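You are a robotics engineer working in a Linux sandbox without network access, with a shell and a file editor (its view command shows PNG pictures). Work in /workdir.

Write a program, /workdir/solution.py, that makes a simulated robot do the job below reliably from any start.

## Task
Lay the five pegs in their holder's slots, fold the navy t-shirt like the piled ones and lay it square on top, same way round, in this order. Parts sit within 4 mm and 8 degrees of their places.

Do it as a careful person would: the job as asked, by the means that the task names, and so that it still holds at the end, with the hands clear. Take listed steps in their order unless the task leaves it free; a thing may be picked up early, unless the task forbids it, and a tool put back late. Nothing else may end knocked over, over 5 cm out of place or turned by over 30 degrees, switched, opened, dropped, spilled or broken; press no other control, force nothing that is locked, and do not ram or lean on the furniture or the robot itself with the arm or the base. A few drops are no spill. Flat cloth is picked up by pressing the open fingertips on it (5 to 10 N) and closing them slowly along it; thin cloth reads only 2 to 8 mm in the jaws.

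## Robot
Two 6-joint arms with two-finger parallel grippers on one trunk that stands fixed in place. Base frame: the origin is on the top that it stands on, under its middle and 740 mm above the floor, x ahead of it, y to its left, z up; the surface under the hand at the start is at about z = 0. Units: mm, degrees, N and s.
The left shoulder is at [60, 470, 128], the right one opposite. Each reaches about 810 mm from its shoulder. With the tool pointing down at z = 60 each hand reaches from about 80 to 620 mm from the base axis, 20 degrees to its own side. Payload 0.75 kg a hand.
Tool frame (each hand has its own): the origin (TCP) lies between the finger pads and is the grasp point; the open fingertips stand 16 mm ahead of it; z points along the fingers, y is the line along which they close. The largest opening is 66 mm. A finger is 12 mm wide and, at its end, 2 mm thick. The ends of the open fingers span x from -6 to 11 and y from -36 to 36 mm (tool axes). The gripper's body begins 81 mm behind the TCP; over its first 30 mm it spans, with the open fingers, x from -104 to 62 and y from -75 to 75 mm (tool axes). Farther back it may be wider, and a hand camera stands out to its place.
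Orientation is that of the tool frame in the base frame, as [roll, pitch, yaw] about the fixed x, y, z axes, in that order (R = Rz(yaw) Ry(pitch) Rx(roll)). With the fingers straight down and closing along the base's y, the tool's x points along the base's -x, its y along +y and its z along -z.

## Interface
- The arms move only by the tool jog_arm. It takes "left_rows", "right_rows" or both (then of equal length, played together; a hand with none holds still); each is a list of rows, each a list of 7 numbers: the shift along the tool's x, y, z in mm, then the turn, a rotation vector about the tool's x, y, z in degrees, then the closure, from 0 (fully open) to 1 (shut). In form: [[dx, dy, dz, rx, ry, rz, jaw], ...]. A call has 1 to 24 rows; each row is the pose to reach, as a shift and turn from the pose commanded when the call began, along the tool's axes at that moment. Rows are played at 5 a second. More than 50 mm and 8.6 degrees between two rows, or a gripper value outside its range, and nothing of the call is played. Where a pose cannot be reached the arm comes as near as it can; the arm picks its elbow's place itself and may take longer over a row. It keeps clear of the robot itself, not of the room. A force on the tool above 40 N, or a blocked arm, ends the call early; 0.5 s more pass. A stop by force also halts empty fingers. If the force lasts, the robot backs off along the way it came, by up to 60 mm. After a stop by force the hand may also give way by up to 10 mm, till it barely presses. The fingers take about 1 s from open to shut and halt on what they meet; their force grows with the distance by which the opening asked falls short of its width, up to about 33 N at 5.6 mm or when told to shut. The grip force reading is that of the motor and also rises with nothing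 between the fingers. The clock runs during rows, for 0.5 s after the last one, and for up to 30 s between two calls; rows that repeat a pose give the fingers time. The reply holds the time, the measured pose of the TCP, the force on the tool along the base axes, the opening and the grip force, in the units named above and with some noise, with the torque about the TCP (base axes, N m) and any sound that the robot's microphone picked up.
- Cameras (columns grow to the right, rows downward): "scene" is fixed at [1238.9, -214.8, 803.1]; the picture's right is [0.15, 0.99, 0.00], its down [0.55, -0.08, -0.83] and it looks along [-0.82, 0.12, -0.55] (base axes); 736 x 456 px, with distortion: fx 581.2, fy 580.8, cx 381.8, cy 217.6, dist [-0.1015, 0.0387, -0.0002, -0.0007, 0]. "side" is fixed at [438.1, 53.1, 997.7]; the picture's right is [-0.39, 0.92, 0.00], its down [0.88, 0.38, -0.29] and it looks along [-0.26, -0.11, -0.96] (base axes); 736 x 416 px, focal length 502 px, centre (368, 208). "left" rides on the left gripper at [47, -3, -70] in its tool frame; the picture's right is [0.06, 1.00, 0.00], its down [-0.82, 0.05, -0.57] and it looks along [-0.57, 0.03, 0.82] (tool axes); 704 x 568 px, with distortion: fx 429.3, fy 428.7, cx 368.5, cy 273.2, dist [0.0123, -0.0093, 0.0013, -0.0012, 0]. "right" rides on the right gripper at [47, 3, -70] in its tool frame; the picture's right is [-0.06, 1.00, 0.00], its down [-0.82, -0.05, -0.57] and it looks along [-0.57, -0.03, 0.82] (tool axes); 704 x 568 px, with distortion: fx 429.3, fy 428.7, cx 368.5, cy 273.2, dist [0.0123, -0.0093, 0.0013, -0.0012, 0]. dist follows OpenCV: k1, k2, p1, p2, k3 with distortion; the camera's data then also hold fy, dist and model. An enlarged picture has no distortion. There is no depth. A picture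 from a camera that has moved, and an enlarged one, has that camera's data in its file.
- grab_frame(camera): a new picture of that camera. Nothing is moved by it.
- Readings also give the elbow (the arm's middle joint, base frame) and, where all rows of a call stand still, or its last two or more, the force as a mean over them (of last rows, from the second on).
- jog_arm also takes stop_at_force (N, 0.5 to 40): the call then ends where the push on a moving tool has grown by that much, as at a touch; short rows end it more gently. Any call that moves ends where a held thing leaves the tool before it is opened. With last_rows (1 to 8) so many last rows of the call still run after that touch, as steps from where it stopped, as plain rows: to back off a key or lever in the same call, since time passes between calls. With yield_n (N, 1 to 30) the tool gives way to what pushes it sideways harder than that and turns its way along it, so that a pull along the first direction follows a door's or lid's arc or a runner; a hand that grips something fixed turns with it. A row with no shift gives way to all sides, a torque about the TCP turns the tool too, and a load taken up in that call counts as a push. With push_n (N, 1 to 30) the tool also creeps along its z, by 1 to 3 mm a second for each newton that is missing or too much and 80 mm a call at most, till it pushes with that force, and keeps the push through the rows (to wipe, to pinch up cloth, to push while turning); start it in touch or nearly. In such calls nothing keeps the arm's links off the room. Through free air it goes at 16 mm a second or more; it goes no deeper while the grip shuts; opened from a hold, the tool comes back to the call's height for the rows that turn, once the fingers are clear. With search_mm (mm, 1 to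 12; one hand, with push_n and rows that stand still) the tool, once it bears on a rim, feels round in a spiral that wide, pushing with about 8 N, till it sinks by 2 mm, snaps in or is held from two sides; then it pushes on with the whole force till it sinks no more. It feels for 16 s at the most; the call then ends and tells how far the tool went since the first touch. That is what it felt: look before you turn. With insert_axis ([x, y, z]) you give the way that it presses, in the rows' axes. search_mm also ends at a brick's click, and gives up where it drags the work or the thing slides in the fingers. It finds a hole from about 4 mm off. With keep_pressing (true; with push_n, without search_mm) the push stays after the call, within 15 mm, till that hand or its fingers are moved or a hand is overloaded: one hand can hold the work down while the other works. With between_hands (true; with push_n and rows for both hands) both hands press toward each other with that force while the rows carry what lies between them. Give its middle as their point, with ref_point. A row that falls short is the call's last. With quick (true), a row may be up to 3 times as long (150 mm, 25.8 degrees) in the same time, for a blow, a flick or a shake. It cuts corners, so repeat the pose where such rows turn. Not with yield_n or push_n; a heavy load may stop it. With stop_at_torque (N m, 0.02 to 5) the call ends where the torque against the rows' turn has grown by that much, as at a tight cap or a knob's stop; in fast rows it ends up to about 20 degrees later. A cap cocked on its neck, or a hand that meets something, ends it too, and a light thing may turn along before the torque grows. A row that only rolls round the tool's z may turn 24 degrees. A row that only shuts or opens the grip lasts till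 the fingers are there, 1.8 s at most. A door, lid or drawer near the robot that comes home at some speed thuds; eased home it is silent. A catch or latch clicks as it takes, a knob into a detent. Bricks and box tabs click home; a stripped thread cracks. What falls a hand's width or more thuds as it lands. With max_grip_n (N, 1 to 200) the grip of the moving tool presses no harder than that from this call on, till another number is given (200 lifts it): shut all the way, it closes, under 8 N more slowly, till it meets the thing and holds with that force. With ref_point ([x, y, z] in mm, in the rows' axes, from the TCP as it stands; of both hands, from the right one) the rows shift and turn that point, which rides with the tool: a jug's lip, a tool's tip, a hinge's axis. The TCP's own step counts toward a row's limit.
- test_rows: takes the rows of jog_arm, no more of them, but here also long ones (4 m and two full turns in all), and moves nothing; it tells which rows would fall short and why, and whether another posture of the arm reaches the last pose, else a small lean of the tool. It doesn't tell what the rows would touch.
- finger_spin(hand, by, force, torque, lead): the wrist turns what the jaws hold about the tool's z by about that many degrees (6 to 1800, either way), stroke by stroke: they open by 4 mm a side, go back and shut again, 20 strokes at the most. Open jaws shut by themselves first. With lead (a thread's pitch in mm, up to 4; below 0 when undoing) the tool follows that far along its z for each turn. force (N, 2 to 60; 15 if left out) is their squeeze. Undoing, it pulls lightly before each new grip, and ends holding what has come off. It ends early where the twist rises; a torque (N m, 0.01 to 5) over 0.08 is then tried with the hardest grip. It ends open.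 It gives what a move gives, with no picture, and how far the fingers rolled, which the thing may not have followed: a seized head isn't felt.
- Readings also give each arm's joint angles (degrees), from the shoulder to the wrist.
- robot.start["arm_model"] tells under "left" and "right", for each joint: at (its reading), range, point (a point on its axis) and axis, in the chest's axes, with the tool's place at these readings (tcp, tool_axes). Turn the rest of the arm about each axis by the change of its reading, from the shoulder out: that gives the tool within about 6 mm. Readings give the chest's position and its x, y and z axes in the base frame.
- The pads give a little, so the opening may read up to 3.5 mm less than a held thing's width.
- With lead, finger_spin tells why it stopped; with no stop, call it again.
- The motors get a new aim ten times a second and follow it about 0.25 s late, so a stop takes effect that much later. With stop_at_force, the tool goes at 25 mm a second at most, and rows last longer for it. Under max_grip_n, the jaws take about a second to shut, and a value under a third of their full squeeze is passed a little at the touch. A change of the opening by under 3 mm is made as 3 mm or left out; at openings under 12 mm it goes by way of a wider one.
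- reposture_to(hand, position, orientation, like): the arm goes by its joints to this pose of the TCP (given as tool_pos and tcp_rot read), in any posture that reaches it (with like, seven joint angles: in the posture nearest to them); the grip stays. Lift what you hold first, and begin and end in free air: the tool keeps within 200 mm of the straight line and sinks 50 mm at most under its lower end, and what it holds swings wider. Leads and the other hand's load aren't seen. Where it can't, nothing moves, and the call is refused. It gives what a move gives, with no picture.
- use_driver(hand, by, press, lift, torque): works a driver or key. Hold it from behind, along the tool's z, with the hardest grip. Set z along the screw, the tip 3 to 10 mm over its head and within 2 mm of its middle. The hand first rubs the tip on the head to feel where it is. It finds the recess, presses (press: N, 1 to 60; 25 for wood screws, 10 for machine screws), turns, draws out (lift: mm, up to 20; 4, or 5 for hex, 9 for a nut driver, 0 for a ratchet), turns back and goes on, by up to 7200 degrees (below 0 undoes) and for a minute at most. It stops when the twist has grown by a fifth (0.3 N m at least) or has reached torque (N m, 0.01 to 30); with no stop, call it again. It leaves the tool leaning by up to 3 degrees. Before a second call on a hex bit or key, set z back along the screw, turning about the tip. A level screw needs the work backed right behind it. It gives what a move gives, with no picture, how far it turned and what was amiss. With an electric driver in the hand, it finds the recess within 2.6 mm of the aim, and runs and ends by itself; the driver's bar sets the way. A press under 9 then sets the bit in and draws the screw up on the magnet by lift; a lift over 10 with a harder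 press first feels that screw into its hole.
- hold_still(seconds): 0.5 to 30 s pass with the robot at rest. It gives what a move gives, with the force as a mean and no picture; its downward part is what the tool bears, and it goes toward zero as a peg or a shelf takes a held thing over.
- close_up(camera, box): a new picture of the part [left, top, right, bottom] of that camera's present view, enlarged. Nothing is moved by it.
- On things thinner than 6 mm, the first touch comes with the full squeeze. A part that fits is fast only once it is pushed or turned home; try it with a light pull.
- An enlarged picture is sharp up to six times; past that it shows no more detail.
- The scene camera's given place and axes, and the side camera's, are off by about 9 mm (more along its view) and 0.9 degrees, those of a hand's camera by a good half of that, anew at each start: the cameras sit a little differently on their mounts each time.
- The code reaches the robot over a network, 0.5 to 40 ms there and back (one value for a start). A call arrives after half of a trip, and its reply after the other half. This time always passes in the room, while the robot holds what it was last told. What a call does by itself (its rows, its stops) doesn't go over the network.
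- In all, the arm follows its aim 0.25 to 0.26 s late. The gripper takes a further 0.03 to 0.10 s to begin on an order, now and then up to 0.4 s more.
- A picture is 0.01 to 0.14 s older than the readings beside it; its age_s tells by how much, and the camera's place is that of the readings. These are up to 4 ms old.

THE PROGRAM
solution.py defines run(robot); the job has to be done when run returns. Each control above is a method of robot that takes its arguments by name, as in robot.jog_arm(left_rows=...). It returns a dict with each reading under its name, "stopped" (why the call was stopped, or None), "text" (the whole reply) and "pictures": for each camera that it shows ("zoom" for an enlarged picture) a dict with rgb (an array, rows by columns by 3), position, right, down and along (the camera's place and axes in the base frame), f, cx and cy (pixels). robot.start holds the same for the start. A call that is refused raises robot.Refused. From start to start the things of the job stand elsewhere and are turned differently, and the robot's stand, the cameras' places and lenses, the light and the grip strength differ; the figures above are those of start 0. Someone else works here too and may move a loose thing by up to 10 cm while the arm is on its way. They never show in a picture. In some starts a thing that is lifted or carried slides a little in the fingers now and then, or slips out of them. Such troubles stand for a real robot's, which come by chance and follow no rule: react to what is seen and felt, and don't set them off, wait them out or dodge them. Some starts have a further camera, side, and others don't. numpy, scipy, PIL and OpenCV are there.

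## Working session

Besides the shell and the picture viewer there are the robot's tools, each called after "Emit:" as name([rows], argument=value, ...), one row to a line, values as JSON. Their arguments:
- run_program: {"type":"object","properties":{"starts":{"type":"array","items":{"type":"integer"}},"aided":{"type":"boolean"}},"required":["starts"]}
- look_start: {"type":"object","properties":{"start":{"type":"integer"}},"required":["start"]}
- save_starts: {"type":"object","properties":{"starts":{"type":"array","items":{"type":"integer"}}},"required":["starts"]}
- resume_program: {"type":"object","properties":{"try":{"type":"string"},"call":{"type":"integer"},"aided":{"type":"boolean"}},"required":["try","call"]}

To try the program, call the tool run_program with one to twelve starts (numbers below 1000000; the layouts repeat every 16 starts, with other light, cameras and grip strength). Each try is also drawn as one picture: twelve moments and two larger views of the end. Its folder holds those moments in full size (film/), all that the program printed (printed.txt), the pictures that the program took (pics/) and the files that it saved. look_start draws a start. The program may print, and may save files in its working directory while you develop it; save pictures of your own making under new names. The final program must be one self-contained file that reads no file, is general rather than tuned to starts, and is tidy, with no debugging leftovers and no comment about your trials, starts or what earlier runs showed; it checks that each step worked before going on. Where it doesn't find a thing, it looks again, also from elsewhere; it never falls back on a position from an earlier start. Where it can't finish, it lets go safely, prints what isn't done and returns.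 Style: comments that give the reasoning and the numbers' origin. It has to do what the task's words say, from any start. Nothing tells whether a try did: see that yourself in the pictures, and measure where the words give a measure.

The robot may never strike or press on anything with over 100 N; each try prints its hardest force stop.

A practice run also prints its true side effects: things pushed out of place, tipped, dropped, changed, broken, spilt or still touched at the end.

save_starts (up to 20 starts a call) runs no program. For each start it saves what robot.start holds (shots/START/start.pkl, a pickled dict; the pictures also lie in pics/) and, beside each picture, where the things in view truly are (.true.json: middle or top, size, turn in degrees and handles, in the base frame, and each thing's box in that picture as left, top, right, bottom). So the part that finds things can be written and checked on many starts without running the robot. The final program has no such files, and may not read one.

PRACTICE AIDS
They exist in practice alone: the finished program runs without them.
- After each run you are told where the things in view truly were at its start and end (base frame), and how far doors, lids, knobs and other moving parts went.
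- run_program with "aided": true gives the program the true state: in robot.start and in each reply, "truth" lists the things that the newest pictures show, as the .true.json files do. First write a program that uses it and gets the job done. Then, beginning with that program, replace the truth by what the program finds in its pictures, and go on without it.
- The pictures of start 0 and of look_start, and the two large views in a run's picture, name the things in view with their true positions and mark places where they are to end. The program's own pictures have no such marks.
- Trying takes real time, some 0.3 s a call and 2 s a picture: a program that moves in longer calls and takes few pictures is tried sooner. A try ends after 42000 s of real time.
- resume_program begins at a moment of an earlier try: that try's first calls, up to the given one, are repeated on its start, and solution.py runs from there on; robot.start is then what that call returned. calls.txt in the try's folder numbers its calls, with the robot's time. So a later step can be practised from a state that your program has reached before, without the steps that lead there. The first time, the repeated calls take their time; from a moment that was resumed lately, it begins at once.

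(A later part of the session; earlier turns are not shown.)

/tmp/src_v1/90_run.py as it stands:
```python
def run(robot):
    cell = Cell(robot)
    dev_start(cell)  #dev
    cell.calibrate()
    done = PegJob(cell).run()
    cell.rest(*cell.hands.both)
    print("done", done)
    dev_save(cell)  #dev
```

View /workdir/v/m.png

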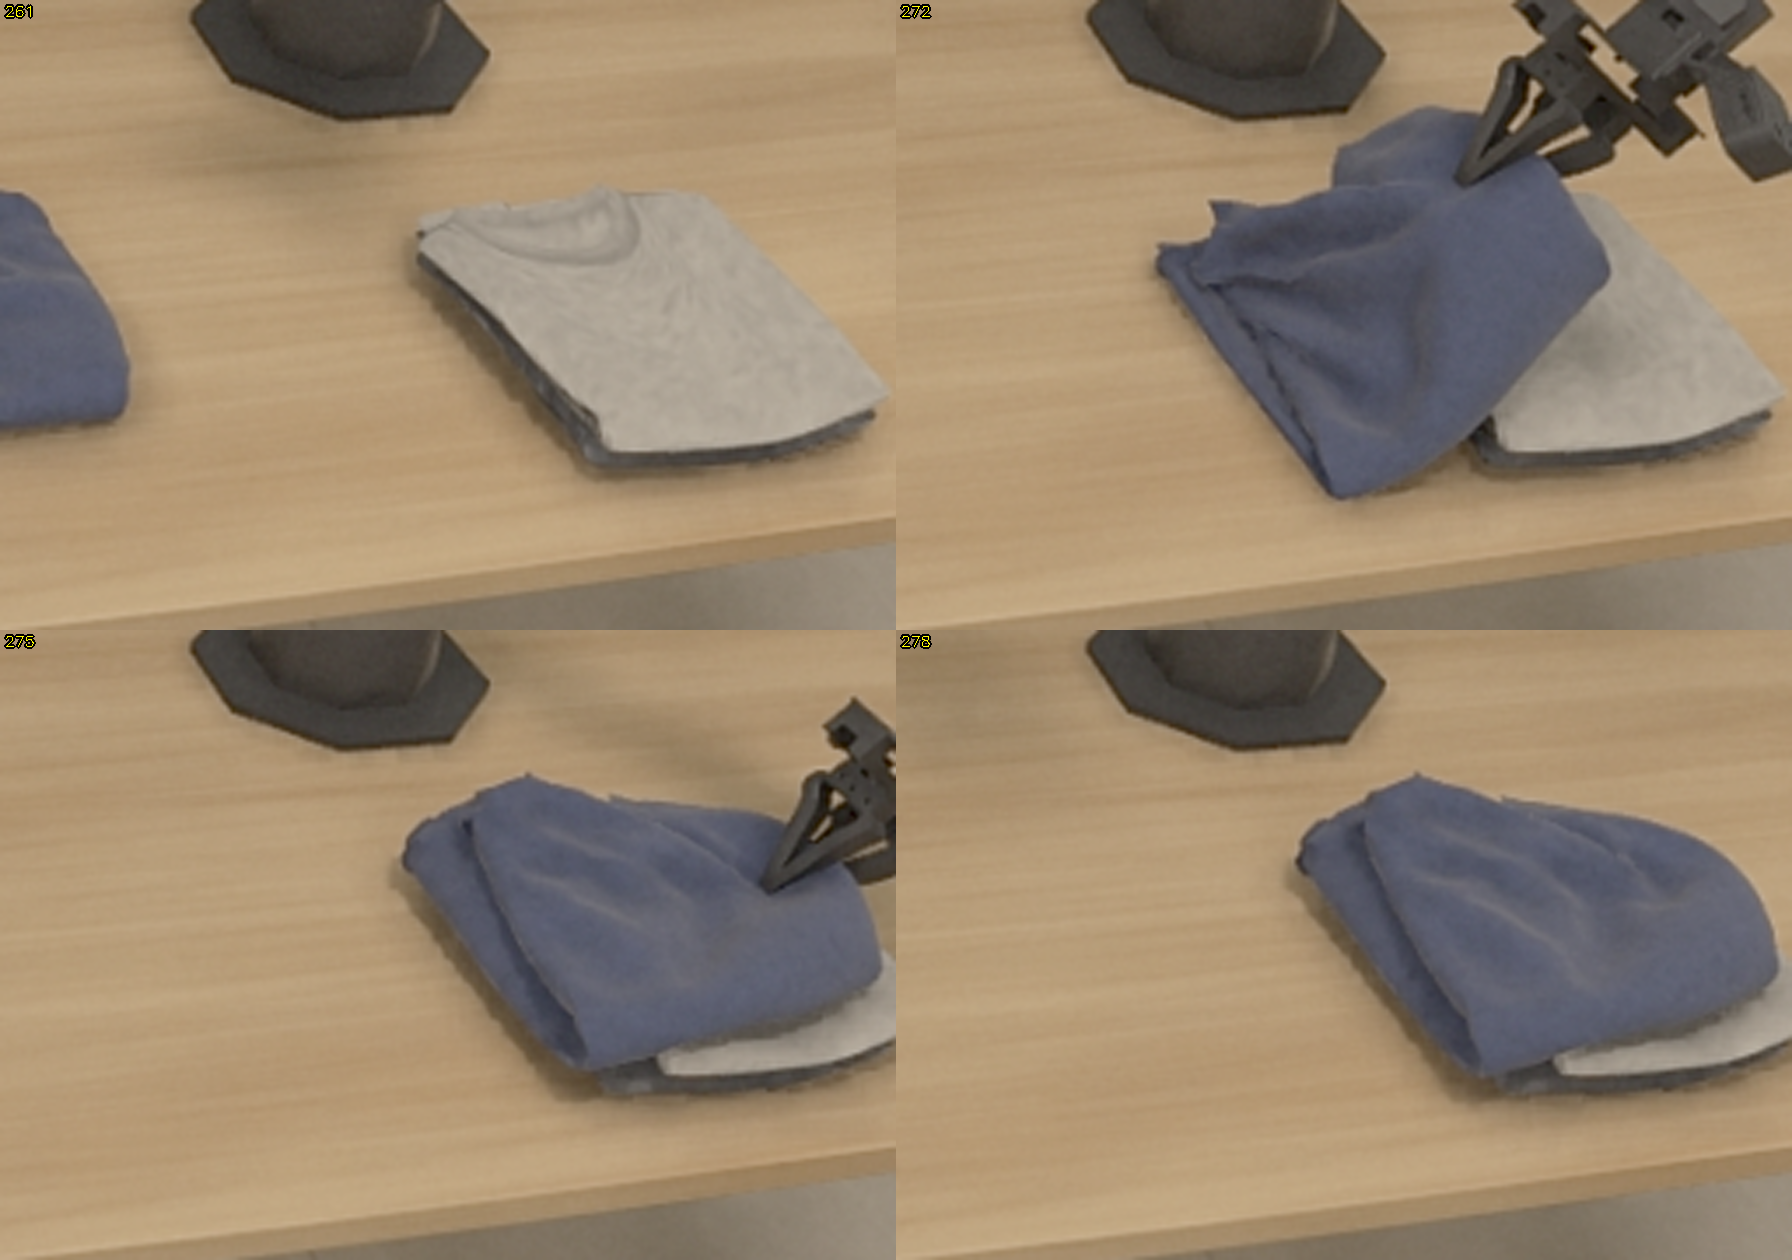

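```bash
cd /workdir; ls; ls src exp tools; wc -l src/*.py
```

```text
__pycache__
exp
pics
runs
shots
solution.py
src
start0
tools
v
exp:
c1.py
e1.py
e10.py
e11.py
e12.py
e13.py
e14.py
e15.py
e16.py
e2.py
e3.py
e4.py
e5.py
e6.py
e7.py
e8.py
e9.py
lc.py
m1.py
x_base.py

src:
10_geometry.py
20_arm.py
30_sight.py
40_calibration.py
50_pegs.py
90_run.py
dev.py

tools:
build.py
cal1.py
cal2.py
cal3.py
fing.py
fit_sag.py
last.sh
lib.py
mont.py
ortho.py
pic.py
see.sh
show.sh
t_find.py
t_seated.py
top.py
   86 src/10_geometry.py
  289 src/20_arm.py
  355 src/30_sight.py
  243 src/40_calibration.py
  364 src/50_pegs.py
    9 src/90_run.py
   54 src/dev.py
 1400 total
```

```bash
cd /workdir; cat src/10_geometry.py src/20_arm.py
```

```text
"""Lay five pegs in their holder, fold the navy t-shirt and lay it on the pile.

Lengths are in mm and angles in degrees, in the base frame unless said otherwise.
A pose is a 4 x 4 matrix. The table top is z = 0.
"""
import itertools
from functools import cached_property

import cv2
import numpy as np
from scipy.ndimage import map_coordinates
from scipy.optimize import least_squares
from scipy.spatial.transform import Rotation


class Setback(Exception):
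    """A step did not work out. The caller looks again and starts the step anew."""


# ------------------------------------------------------------------ geometry

def frame(position=(0, 0, 0), turn=(0, 0, 0)):
    """The pose with this origin and this rotation vector."""
    pose = np.eye(4)
    pose[:3, :3] = cv2.Rodrigues(np.radians(np.asarray(turn, float)))[0]
    pose[:3, 3] = position
    return pose


def flat(place, yaw, z=0.0):
    """The pose of a thing that lies level."""
    return frame((place[0], place[1], z), (0, 0, yaw))


def nudged(pose, change):
    """The pose shifted and turned along its own axes (three numbers each)."""
    return pose @ frame(change[:3], change[3:6])


def inverse(pose):
    return np.linalg.inv(pose)


def carry(pose, points):
    """Points given in a pose's own axes, as seen from outside it."""
    return np.asarray(points, float) @ pose[:3, :3].T + pose[:3, 3]


def turn_of(pose):
    return np.degrees(cv2.Rodrigues(np.ascontiguousarray(pose[:3, :3]))[0].ravel())


def norm(vector):
    return float(np.linalg.norm(vector))


def heading(vector):
    return float(np.degrees(np.arctan2(vector[1], vector[0])))


def toward(angle):
    """The level unit vector with this heading."""
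    return np.array([np.cos(np.radians(angle)), np.sin(np.radians(angle))])


def yaw_of(pose):
    return heading(pose[:2, 0])


def wrap(angle, period=360):
    return (angle + period / 2) % period - period / 2


def at_height(places, z):
    """Places on the table (the last axis holds x and y) raised to a height."""
    places = np.asarray(places, float)[..., :2]
    return np.concatenate([places, np.full(places.shape[:-1] + (1,), float(z))], -1)


def meeting_point(starts, throughs):
    """The point nearest to all the lines, each from a start through a point."""
    ways = [(through - start) / norm(through - start) for start, through in zip(starts, throughs)]
    across = [np.eye(3) - np.outer(way, way) for way in ways]
    return np.linalg.solve(sum(across), sum(part @ start for part, start in zip(across, starts)))


# ---------------------------------------------------------------------- arms

# From robot.start["arm_model"]: with all joints at zero an arm stands straight up.
SHOULDERS = {"left": np.array([60.0, 470, 128]), "right": np.array([60.0, -470, 128])}
UPPER_ARM, FOREARM, HAND = 305.9, 300.0, 199.7
JOINT_AXES = np.eye(3)[[2, 1, 1, 2, 1, 2]]
LINKS = (0, 0, UPPER_ARM, FOREARM, 0, 0)
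# The joints' ranges less some 5 degrees; the elbow stays 18 degrees short of straight.
JOINT_LOW = np.array([-170, -85, 18, -170, -100, -170])
JOINT_HIGH = np.array([170, 77, 160, 170, 121, 170])
# Rough masses (kg) and their centres on the upper arm, the forearm and the hand.
MASSES = ((1, 0.8, (0, 0, 153)), (2, 0.8, (0, 0, 150)), (5, 0.9, (-15, 0, 70)))
# The soft joints rest this far below their command per N m of that weight,
# and friction keeps them this far behind it (degrees, from command less reading).
DROOP = np.array([0, 0.12, 0.16, 0.5, 0.5, 0])
FRICTION = np.array([0.3, 0.55, 0.6, 0.22, 0.24, 0.33])

TIP = np.array([3.3, 0, 16])  # between the fingertips, in the tool frame
FULL_OPENING = 66.0
FINGERS_DOWN = frame(turn=(0, 180, 0))


def joint_frames(joints):
    """Each joint's pose about the shoulder."""
    steps = (frame((0, 0, link), axis * angle)
             for link, axis, angle in zip(LINKS, JOINT_AXES, joints))
    return list(itertools.accumulate(steps, np.matmul))


def weight_torques(joints):
    """What the arm's own weight puts on each joint, in N m."""
    frames = np.array(joint_frames(joints))
    axes = np.einsum("jab,jb->ja", frames[:, :3, :3], JOINT_AXES)
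    torques = np.zeros(6)
    for link, mass, centre in MASSES:
        lever = carry(frames[link], centre) - frames[:, :3, 3]
        moment = 9.8e-3 * mass * (lever[:, 0] * axes[:, 1] - lever[:, 1] * axes[:, 0])
        torques[:link + 1] += moment[:link + 1]
    return torques


def tool_pose(tip, yaw, lean):
    """Fingers down with the camera behind them as seen along yaw, then leaned.

    lean is a level vector: the way the fingers point, as long as the angle.
    """
    return (frame(tip, (lean[1], -lean[0], 0)) @ frame(turn=(0, 0, yaw))
            @ FINGERS_DOWN @ frame(-TIP))


class Arm:
    """One arm: its kinematics, the errors of its readings and where it was sent."""

    # The errors of the readings, with their likely sizes: the joints' zeros, the
    # joints' give per N m, the place of the shoulder, and the camera's mount.
    ERROR_SIZES = np.array([1.5, 1.5, 1.5, 3, 3, 3] + [0.001, 0.15, 0.2, 1, 1.5, 0.001]
                           + [3, 3, 1.5] + [5, 5, 5, 0.4, 0.4, 0.4])

    def __init__(self, name, start):
        self.name = name
        self.side = 1 if name == "left" else -1
        self.shoulder = SHOULDERS[name]
        self.errors = np.zeros(len(self.ERROR_SIZES))
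        self.joints = np.zeros(6)
        # What is added to the joints' commands: always, and in the way that each is going.
        self.trim, self.friction, self.going = np.zeros(6), FRICTION.copy(), np.zeros(6)
        self.take(start)
        self.mount = inverse(self.read) @ picture_pose(start["pictures"][name])
        self.command = self.read
        self.aim = dict(tip=self.tip, yaw=0.0, lean=np.zeros(2), opening=FULL_OPENING)

    def take(self, reply):
        """Keep this arm's readings from a reply."""
        self.read = frame(reply[self.name + "_tool_pos"])
        self.read[:3, :3] = Rotation.from_euler(
            "xyz", reply[self.name + "_tcp_rot"], degrees=True).as_matrix()
        self.joints = self.joints_for(self.read)
        self.width = reply[self.name + "_grip_width"]
        self.force = np.array(reply[self.name + "_ft_force"], float)

    def forward(self, joints):
        return frame(self.shoulder) @ joint_frames(joints)[-1] @ frame((0, 0, HAND))

    def joints_for(self, pose):
        """Inverse kinematics, elbow up. Beyond its reach the elbow comes out straight."""
        wrist = pose[:3, 3] - HAND * pose[:3, 2] - self.shoulder
        cosine = (wrist @ wrist - UPPER_ARM ** 2 - FOREARM ** 2) / (2 * UPPER_ARM * FOREARM)
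        elbow = np.degrees(np.arccos(np.clip(cosine, -1, 1)))
        waist = heading(wrist)
        pitch = (heading((wrist[2], norm(wrist[:2])))
                 - heading(FOREARM * toward(elbow) + (UPPER_ARM, 0)))
        rest = inverse(frame(turn=(0, 0, waist)) @ frame(turn=(0, pitch + elbow, 0))) @ pose
        twist, bend = heading(rest[:2, 2]), np.degrees(np.arccos(np.clip(rest[2, 2], -1, 1)))
        roll = heading((-rest[2, 0], rest[2, 1]))
        if abs(twist) > 120:  # the same pose with the wrist bent upward
            twist, bend, roll = wrap(twist + 180), -bend, wrap(roll + 180)
        return np.array([waist, pitch, elbow, twist, bend, roll])

    def true_pose(self, joints, torques, errors):
        """Where the tool really is at these readings."""
        return frame(errors[12:15]) @ self.forward(joints + errors[:6] + errors[6:12] * torques)

    def readings_for(self, pose):
        """The readings at which the tool really has this pose."""
        joints = self.joints_for(frame(-self.errors[12:15]) @ pose)
        return joints - self.errors[:6] - self.errors[6:12] * weight_torques(joints)

    @property
    def pose(self):
        return self.true_pose(self.joints, weight_torques(self.joints), self.errors)

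    @property
    def tip(self):
        return carry(self.pose, TIP)

    def bearing(self, place):
        return heading(np.asarray(place)[:2] - self.shoulder[:2])

    def reaches(self, pose):
        joints = self.joints_for(pose)
        read = joints - self.errors[:6]
        return joints[2] > JOINT_LOW[2] and all((JOINT_LOW - 3 < read) & (read < JOINT_HIGH))

    def lean_needed(self, tip, yaw, lean=(0, 0)):
        """The lean, with as much added away from the shoulder as the reach asks for."""
        outward = toward(self.bearing(tip))
        for extra in range(125):
            leaned = np.asarray(lean, float) + extra * outward
            joints = self.joints_for(tool_pose(tip, yaw, leaned))
            if (joints[2] > JOINT_LOW[2] and joints[1] < JOINT_HIGH[1]
                    and joints[4] - self.errors[4] < JOINT_HIGH[4]):
                return leaned
        raise Setback(f"the {self.name} hand cannot reach {np.round(tip)}")

    def pose_for(self, aim):
        return tool_pose(aim["tip"], aim["yaw"],
                         self.lean_needed(aim["tip"], aim["yaw"], aim["lean"]))

    def commands_for(self, aims):
        """Poses to command so that the tool follows the aims despite droop and friction."""
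        before, poses = self.joints, []
        for aim in aims:
            joints = self.readings_for(self.pose_for(aim))
            self.going = np.tanh(wrap(joints - before) / 0.15)
            poses.append(self.forward(joints + self.friction * self.going + self.trim
                                      - DROOP * weight_torques(joints)))
            before = joints
        return poses

    def miss(self):
        """How far the readings put the fingertips from their aim."""
        return self.tip - self.aim["tip"]


def step(tip=None, yaw=None, lean=None, opening=None, rows=None):
    """One leg of a hand's path. What is left out stays; rows makes the leg last longer."""
    given = dict(tip=tip, yaw=yaw, lean=lean, opening=opening, rows=rows)
    return {key: np.asarray(value, float) for key, value in given.items() if value is not None}


def step_to(tool):
    """The step that gives the tool this pose."""
    tilt = np.degrees(np.arccos(np.clip(-tool[2, 2], -1, 1)))
    lean = tilt * toward(heading(tool[:2, 2]))
    upright = frame(turn=(-lean[1], lean[0], 0)) @ tool
    return step(carry(tool, TIP), yaw_of(upright) + 180, lean)


class Hands:
    """Moves one arm or both along paths of the fingertips."""

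    # jog_arm allows 24 rows, and 50 mm and 8.6 degrees from one row to the next.
    ROWS, SHIFT, TURN = 24, 49.0, 8.4

    def __init__(self, robot):
        self.robot = robot
        self.left, self.right = Arm("left", robot.start), Arm("right", robot.start)
        self.both = (self.left, self.right)

    def take(self, reply):
        for arm in self.both:
            arm.take(reply)
        self.clock = reply["clock"]  #dev

    def other(self, arm):
        return self.right if arm is self.left else self.left

    def anchor(self, arm):
        """Rows count from a command that no reading tells; reposture_to makes it known."""
        pose = arm.commands_for([arm.aim])[0]
        angles = Rotation.from_matrix(pose[:3, :3]).as_euler("xyz", degrees=True)
        now = self.robot.hold_still(seconds=0.5)[arm.name + "_joint angles"]
        try:
            self.take(self.robot.reposture_to(hand=arm.name, position=pose[:3, 3].tolist(),
                                              orientation=angles.tolist(), like=list(now)))
            arm.command = pose
        except self.robot.Refused:
            log("anchor refused")  #dev
            pass

    def move(self, paths, stride=40.0, **options):
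        """Play each arm's list of steps, leg by leg in time with the other's.

        stride is the fingertips' way per row, at five rows a second.
        Returns False if the robot ended the move early.
        """
        aims = self._sample(paths, stride)
        poses = {arm: arm.commands_for(aims[arm]) for arm in paths}
        rows = list(self._within_limits(aims, poses))
        for first in range(0, len(rows), self.ROWS):
            if not self._play(rows[first:first + self.ROWS], options):
                return False
        return True

    def go(self, arm, *steps, **options):
        return self.move({arm: steps}, **options)

    def settle(self, arm, tolerance, tries=4, axes=None):
        """Work off what friction and droop have left. Only for a tool in free air.

        With axes the tolerance holds along them, and three times as much otherwise.
        """
        for _ in range(tries):
            miss = arm.miss()
            if max(norm(miss) / 3, norm(miss if axes is None else axes @ miss)) < tolerance:
                break
            left_over = wrap(arm.readings_for(arm.pose_for(arm.aim)) - arm.joints)
            arm.trim = np.clip(arm.trim + 0.3 * left_over, -1.2, 1.2)
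            arm.friction = np.clip(arm.friction + 0.3 * left_over * arm.going, 0, 2 * FRICTION)
            self.go(arm, step())

    def _sample(self, paths, stride):
        aims = {arm: [arm.aim] for arm in paths}
        for legs in itertools.zip_longest(*paths.values(), fillvalue={}):
            ends, count = {}, 1
            for arm, leg in zip(paths, legs):
                start = aims[arm][-1]
                end = ends[arm] = {key: leg.get(key, start[key]) for key in start}
                # The wrist rolls half a turn to either side of the arm's own bearing.
                bearing = arm.bearing(end["tip"])
                end["yaw"] = bearing + wrap(end["yaw"] - bearing)
                swing = np.hypot(end["yaw"] - start["yaw"], norm(end["lean"] - start["lean"]))
                count = max(count, norm(end["tip"] - start["tip"]) / stride, swing / 7.2,
                            leg.get("rows", 1))
            count = int(np.ceil(count))
            for arm, end in ends.items():
                start = aims[arm][-1]
                aims[arm] += [{key: start[key] + (end[key] - start[key]) * row / count
                               for key in start} for row in range(1, count + 1)]
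        return {arm: path[1:] for arm, path in aims.items()}

    def _within_limits(self, aims, poses):
        """Yield rows as {arm: (pose, aim)}, split where one would be too long."""
        last = {arm: arm.command for arm in aims}
        for row in range(len(next(iter(aims.values())))):
            changes = {}
            for arm in aims:
                change = inverse(last[arm]) @ poses[arm][row]
                changes[arm] = np.r_[change[:3, 3], turn_of(change)]
            parts = 1 + int(max(max(norm(change[:3]) / self.SHIFT, norm(change[3:]) / self.TURN)
                                for change in changes.values()))
            for part in range(1, parts + 1):
                yield {arm: (nudged(last[arm], changes[arm] * part / parts), aims[arm][row])
                       for arm in aims}
            last = {arm: poses[arm][row] for arm in aims}

    def _play(self, rows, options):
        arguments = {}
        for arm in rows[0]:
            changes = [(inverse(arm.command) @ row[arm][0], row[arm][1]) for row in rows]
            arguments[arm.name + "_rows"] = [
                [*change[:3, 3].tolist(), *turn_of(change).tolist(),
                 float(np.clip(1 - aim["opening"] / FULL_OPENING, 0, 1))]
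                for change, aim in changes]
        reply = self.robot.jog_arm(**arguments, **options)
        self.take(reply)
        for arm in rows[0]:
            arm.command, arm.aim = rows[-1][arm]
            log_move(arm, reply, len(rows))  #dev
            # After a stop or a shortfall the robot counts on from where the tool is.
            if reply["stopped"] or f"{arm.name} hand out of reach" in reply["text"]:
                arm.command = arm.forward(arm.joints)
            if reply["stopped"]:
                nearest = min((row[arm][1] for row in rows),
                              key=lambda aim: norm(aim["tip"] - arm.tip))
                arm.aim = dict(nearest, tip=arm.tip)
        return not reply["stopped"]
```

```bash
cd /workdir; cat exp/lc.py; cat src/dev.py src/90_run.py
```

```text
# ---- cloth experiment helpers
class Fake:
    def __init__(s,robot):
        s._r=robot; st=dict(robot.start)
        if len(st.get('pictures') or {})<3: st['pictures']=pickle.load(open('/workdir/shots/0/start.pkl','rb'))['pictures']
        s.start=st
    def __getattr__(s,k): return getattr(s._r,k)
def boot(robot,state):
    global cell,hands,L,R
    cell=Cell(Fake(robot)); dev_start(cell); more=dev_load(cell,f'/workdir/runs/{state}.pkl'); hands=cell.hands; L,R=hands.both
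    return more
def shirt():
    t=DEV['navy t-shirt']; return np.array(t['own_corners']),np.array(t['neck'])
def snap(*names):
    out=[]
    for n in names:
        try: out.append(cell.robot.grab_frame(camera=n))
        except cell.robot.Refused: pass
    t=DEV.get('navy t-shirt')
    if t: log('  SHIRT',np.array(t['own_corners']).astype(int).tolist(),t['neck'],t['lies_open'],t['top_z'])
def zoom(centre,half=330,z=0):
    v=View(cell.eyes.cameras['scene'],cell.robot.grab_frame(camera='scene')['pictures']['scene'])
    u=v.project([(centre[0]+a*half*.8,centre[1]+b*half,h) for a in(-1,1) for b in(-1,1) for h in(0,z)]); lo=np.maximum(u.min(0),0); hi=np.minimum(u.max(0),v.rgb.shape[1::-1])
    cell.robot.close_up(camera='scene',box=[int(x) for x in(*lo,*hi)])
def mv(paths,**kw):
    if not hands.move(paths,**kw):
        log('   retry last leg'); hands.move({a:[{k:v for p in P for k,v in p.items() if k!='rows'}] for a,P in paths.items()},**kw)
def pinch_lean(arm,tip,yaw,want=25):
    for a in sorted(range(-38,49,2),key=lambda a:abs(abs(a)-want)+(6 if a<0 else 0)):
        if all(arm.reaches(tool_pose(at_height(tip,z),yaw,a*toward(yaw))) for z in(-8,40)): return a*toward(yaw)
    raise SystemExit(f'unreachable {arm.name} {tip} {yaw}')
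def pinch(grips,opening=46,press=7,z=0,high=100,must=True,want=25,least=2):
    """grips: {arm:(place,yaw)}"""
    for k in range(3):
        mv({a:[cell.rise_step(a,high),step(at_height(p,high),yaw,pinch_lean(a,p,yaw,want),opening),step(at_height(p,z+16))] for a,(p,yaw) in grips.items()},stride=46)
        mv({a:[step(at_height(p,z+7))] for a,(p,yaw) in grips.items()})
        t=hands.clock
        hands.move({a:[step(rows=2),step(opening=16,rows=int(np.ceil((opening-16)/10.5))),step(opening=0)] for a in grips},push_n=press)
        for a in grips: a.command=a.forward(a.joints); a.aim=dict(a.aim,tip=a.tip)
        if any(a.aim['opening']>1 for a in grips): mv({a:[step(opening=0,rows=2)] for a in grips})
        log('PINCH',k,round(hands.clock-t,1),[(a.name,a.width,a.tip,a.tip[:2]-grips[a][0][:2],round(float(a.aim['lean']@toward(a.aim['yaw'])))) for a in grips])
        grips={a:(np.array(p[:2])+5*toward(yaw),yaw) for a,(p,yaw) in grips.items() if a.width<least}
        if not grips or not must: return
        mv({a:[step(a.aim['tip']+(0,0,6),opening=opening,rows=3)] for a in grips}); high=z+30; opening+=6
    snap('side'); raise SystemExit('pinch missed')
def holding(*arms):
    if any(a.width<.6 for a in arms): snap('side'); raise SystemExit('lost')
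def arc(a,b,height,z_end=22,n=6):
    a,b=np.array(a[:2],float),np.array(b[:2],float); out=[]
    for k in range(1,n+1):
        t=np.pi*k/n; out.append(step(at_height(a+(b-a)*(1-np.cos(t))/2,max(height*np.sin(t),z_end))))
    return out
def release(*arms,opening=30,up=90):
    mv({a:[step(opening=opening,rows=3),step(a.aim['tip']+(0,0,up))] for a in arms})
def run(robot):
    try: main(robot)
    except SystemExit as e: print('ABORT',e)
def save(name): dev_save(cell,name)
def unit(v): v=np.asarray(v,float)[:2]; return v/norm(v)
def edge_at(view,p,d,z=4,reach=60):
    t=np.arange(-reach,reach,.5); pts=at_height(np.array(p[:2])+t[:,None]*np.array(d),z)
    m=view.sample(view.navy,pts[:,None])[:,0]>.5
    k=np.flatnonzero(m[:-1]&~m[1:]); k=k[np.argmin(np.abs(t[k]))]; return pts[k,:2]
def hover(arm,p,yaw,h=80,opening=66):
    mv({arm:[cell.rise_step(arm,h),step(at_height(p,h),yaw,pinch_lean(arm,p,yaw),opening),step(rows=1)]},stride=46); return cell.eyes.look(arm.name)
GRID=np.stack(np.meshgrid(np.arange(20,620,2.),np.arange(-400,700,2.),indexing='ij'),-1)
def navy_points(view,z=4,near=None):
    m=(view.sample(view.navy,at_height(GRID,z))>.5).astype('u1'); m=cv2.morphologyEx(m,cv2.MORPH_OPEN,disc(2))
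    n,lab,st,_=cv2.connectedComponentsWithStats(m); return GRID[lab==1+np.argmax(st[1:,4])]
def extreme(pts,d):
    s=pts@d; return pts[s>s.max()-4].mean(0)
def local_mask(view,c,z=4,r=90):
    g=np.stack(np.meshgrid(*[np.arange(-r,r+1.)]*2,indexing='ij'),-1)+np.array(c[:2]); p=at_height(g,z)
    m=view.sample(view.navy,p)>.5; known=view.sample(~view.camera.fingers,p)>.99
    return g,m,known
def grip_near(view,target,yaw,opening=46,margin=6,spread=0):
    """nearest grip to target with both fingertips on the cloth"""
    g,m,known=local_mask(view,target); depth=cv2.distanceTransform((m|~known).astype('u1'),cv2.DIST_L2,5); best=(1e9,)
    for dy in range(-spread,spread+1,5):
        ok=m.copy()
        for s in(-1,1):
            for a in(-5,5):
                o=s*(opening/2+1)*toward(yaw+dy+90)+a*toward(yaw+dy)
                ok&=cv2.warpAffine(depth,np.float32([[1,0,-o[1]],[0,1,-o[0]]]),depth.shape)>margin
        cost=np.where(ok,np.linalg.norm(g-target[:2],axis=-1)+.05*abs(dy),1e9); k=np.unravel_index(cost.argmin(),cost.shape)
        if cost[k]<best[0]: best=(cost[k],g[k],yaw+dy)
    log('GRIP',best); return best[1],best[2]
def corner(arm,H,d,yaw=None,spread=20,**kw):
    """hover over the rough corner H (pointing along d), find it again, plan a grip"""
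    H=np.array(H[:2],float); yaw=heading(-d) if yaw is None else yaw
    v=hover(arm,H-20*d,yaw); g,m,known=local_mask(v,H); P=g[m&(np.linalg.norm(g-H,axis=-1)<50)]; H=extreme(P,d); log('CORNER',H)
    return grip_near(v,H,yaw,spread=spread,**kw)
def sync(calls,**openings):
    DEV['calls']=calls
    for a in hands.both:
        a.command=a.forward(a.joints); a.aim=dict(step_to(a.pose),opening=np.float64(0. if a.width<8 else a.width))
        a.aim['yaw']=a.bearing(a.tip)+wrap(a.aim['yaw']-a.bearing(a.tip))
def scoop(arm,edge,inward,tilt=40,opening=50,deep=26,yaw=None):
    """lower finger slides under the edge; returns"""
    d=np.array(inward,float); s,c=np.sin(np.radians(tilt)),np.cos(np.radians(tilt)); e=np.array(edge[:2],float)
    yaw=heading(d)+90 if yaw is None else yaw
    def at(along,z,w): return at_height(e+d*(along+c*w/2),z+s*w/2)
    mv({arm:[cell.rise_step(arm,110),step(at(-18,70,opening),yaw,tilt*d,opening),step(at(-18,10,opening))]},stride=46)
    mv({arm:[step(at(-14,-1,opening),rows=2)]}); log('SCOOP down',arm.miss(),arm.force)
    mv({arm:[step(at(deep,-1,opening),rows=4)]}); cell.eyes.look(arm.name)
    mv({arm:[step(at(deep,1,16),opening=16,rows=3),step(at(deep,4,0),opening=0,rows=2)]}); log('SCOOP',arm.width,arm.tip,arm.force)
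# ---- development only
import time, pickle, builtins
np.set_printoptions(precision=1, suppress=True, linewidth=220)
LOG=open('log.txt','w',buffering=1); T0=time.time(); DEV={}
def log(*a): LOG.write(' '.join(map(str,a))+'\n')
def print(*a): builtins.print(*a); log('PRINT',*a)
def log_move(arm,reply,n):
    extra=[l for l in reply['text'].split('\n') if not l.startswith(('clock','left_','right_','chest','left joints','right joints'))]
    log(f"    t={reply['clock']} w={time.time()-T0:.0f} #{DEV.get('calls')} n={n} {arm.name[0]} tip={arm.tip} miss={arm.miss()} F={arm.force} w={arm.width}",*(['!!',reply['stopped'],extra] if reply['stopped'] or extra else []))
class Spy:
    def __init__(s,robot): s._r=robot
    def __getattr__(s,k):
        v=getattr(s._r,k)
        if k in('start','Refused'): return v
        def call(**kw):
            r=v(**kw); DEV['calls']=DEV.get('calls',0)+1
            if r.get('truth'):
                for t in r['truth']:
                    if t['name']!='line peg': DEV[t['name']]=t
                DEV['truth']=r['truth']
            if k in('grab_frame','close_up'): log('    pic',DEV['calls'],kw['camera'])
            return r
        return call
def dev_start(cell):
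    cell.robot=cell.hands.robot=cell.eyes.robot=Spy(cell.robot); DEV['truth0']=DEV['truth']=cell.robot.start.get('truth') or []
    for t in DEV['truth']: DEV[t['name']]=t
def truth_near(pose):
    T=[t for t in DEV['truth'] if t['name']=='line peg']
    if T:
        t=min(T,key=lambda t:norm(pose[:2,3]-t['centre'][:2])); return 'err',pose[:2,3]-t['centre'][:2],round(wrap(yaw_of(pose)-t['yaw']),1)
def log_calibration(cell):
    for c in cell.eyes.cameras.values(): log('CAL',c.name,c.errors,c.wood.round(2).tolist(),c in cell.eyes.fingertips)
    for k,(kind,p) in enumerate(cell.eyes.landmarks):
        T=[t for t in DEV['truth0'] if t['name']==('line peg' if kind=='peg' else 'peg holder')]
        t=min(T,key=lambda t:norm(p[:2]-t['centre'][:2])) if T else None
        log('CAL',kind,p,[sum(s[1]==k and s[0].camera is c for s in cell.eyes.sightings) for c in cell.eyes.cameras.values()],'err',t and p[:2]-t['centre'][:2])
def dev_save(cell,name='state',**more):
    pickle.dump(dict(arms={a.name:dict(errors=a.errors,trim=a.trim,friction=a.friction,command=a.command,aim=a.aim,mount=a.mount) for a in cell.hands.both},
        cams={n:dict(errors=c.errors,wood_samples=c.wood_samples,fingers=c.fingers) for n,c in cell.eyes.cameras.items()},more=more,calls=DEV.get('calls')),open(name+'.pkl','wb'))
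    log('friction',(10*cell.right.friction),10*cell.right.trim); log('SAVED',name,'after call',DEV.get('calls'))

def truth_slots():
    H=DEV.get('peg holder')
    if not H: return ''
    h=flat(H['centre'],H['yaw'])
    return 'TRUE '+' '.join('%d,%d,z%d,t%d'%(*carry(inverse(h),t['centre']),t['tilt']) for t in DEV['truth'] if t['name']=='line peg' and np.all(np.abs(carry(inverse(h),t['centre'])[:2])<(55,95)))
def dev_load(cell,path):
    st=pickle.load(open(path,'rb'))
    for a in cell.hands.both:
        d=st['arms'][a.name]; a.errors[:]=d['errors']; a.trim=d['trim']; a.friction=d.get('friction',a.friction); a.command=d['command']; a.aim=d['aim']; a.mount=d['mount']
    for n,c in cell.eyes.cameras.items():
        d=st['cams'][n]; c.errors[:]=d['errors']; c.wood_samples=d['wood_samples']; c.fingers=d['fingers']
    DEV['calls']=st['calls']
    return st['more']
def run(robot):
    cell = Cell(robot)
    dev_start(cell)  #dev
    cell.calibrate()
    pegs = PegJob(cell)
    done = pegs.run()
    cell.rest(*cell.hands.both)
    print("done", done)
    dev_save(cell, holder=pegs.holder)  #dev
```

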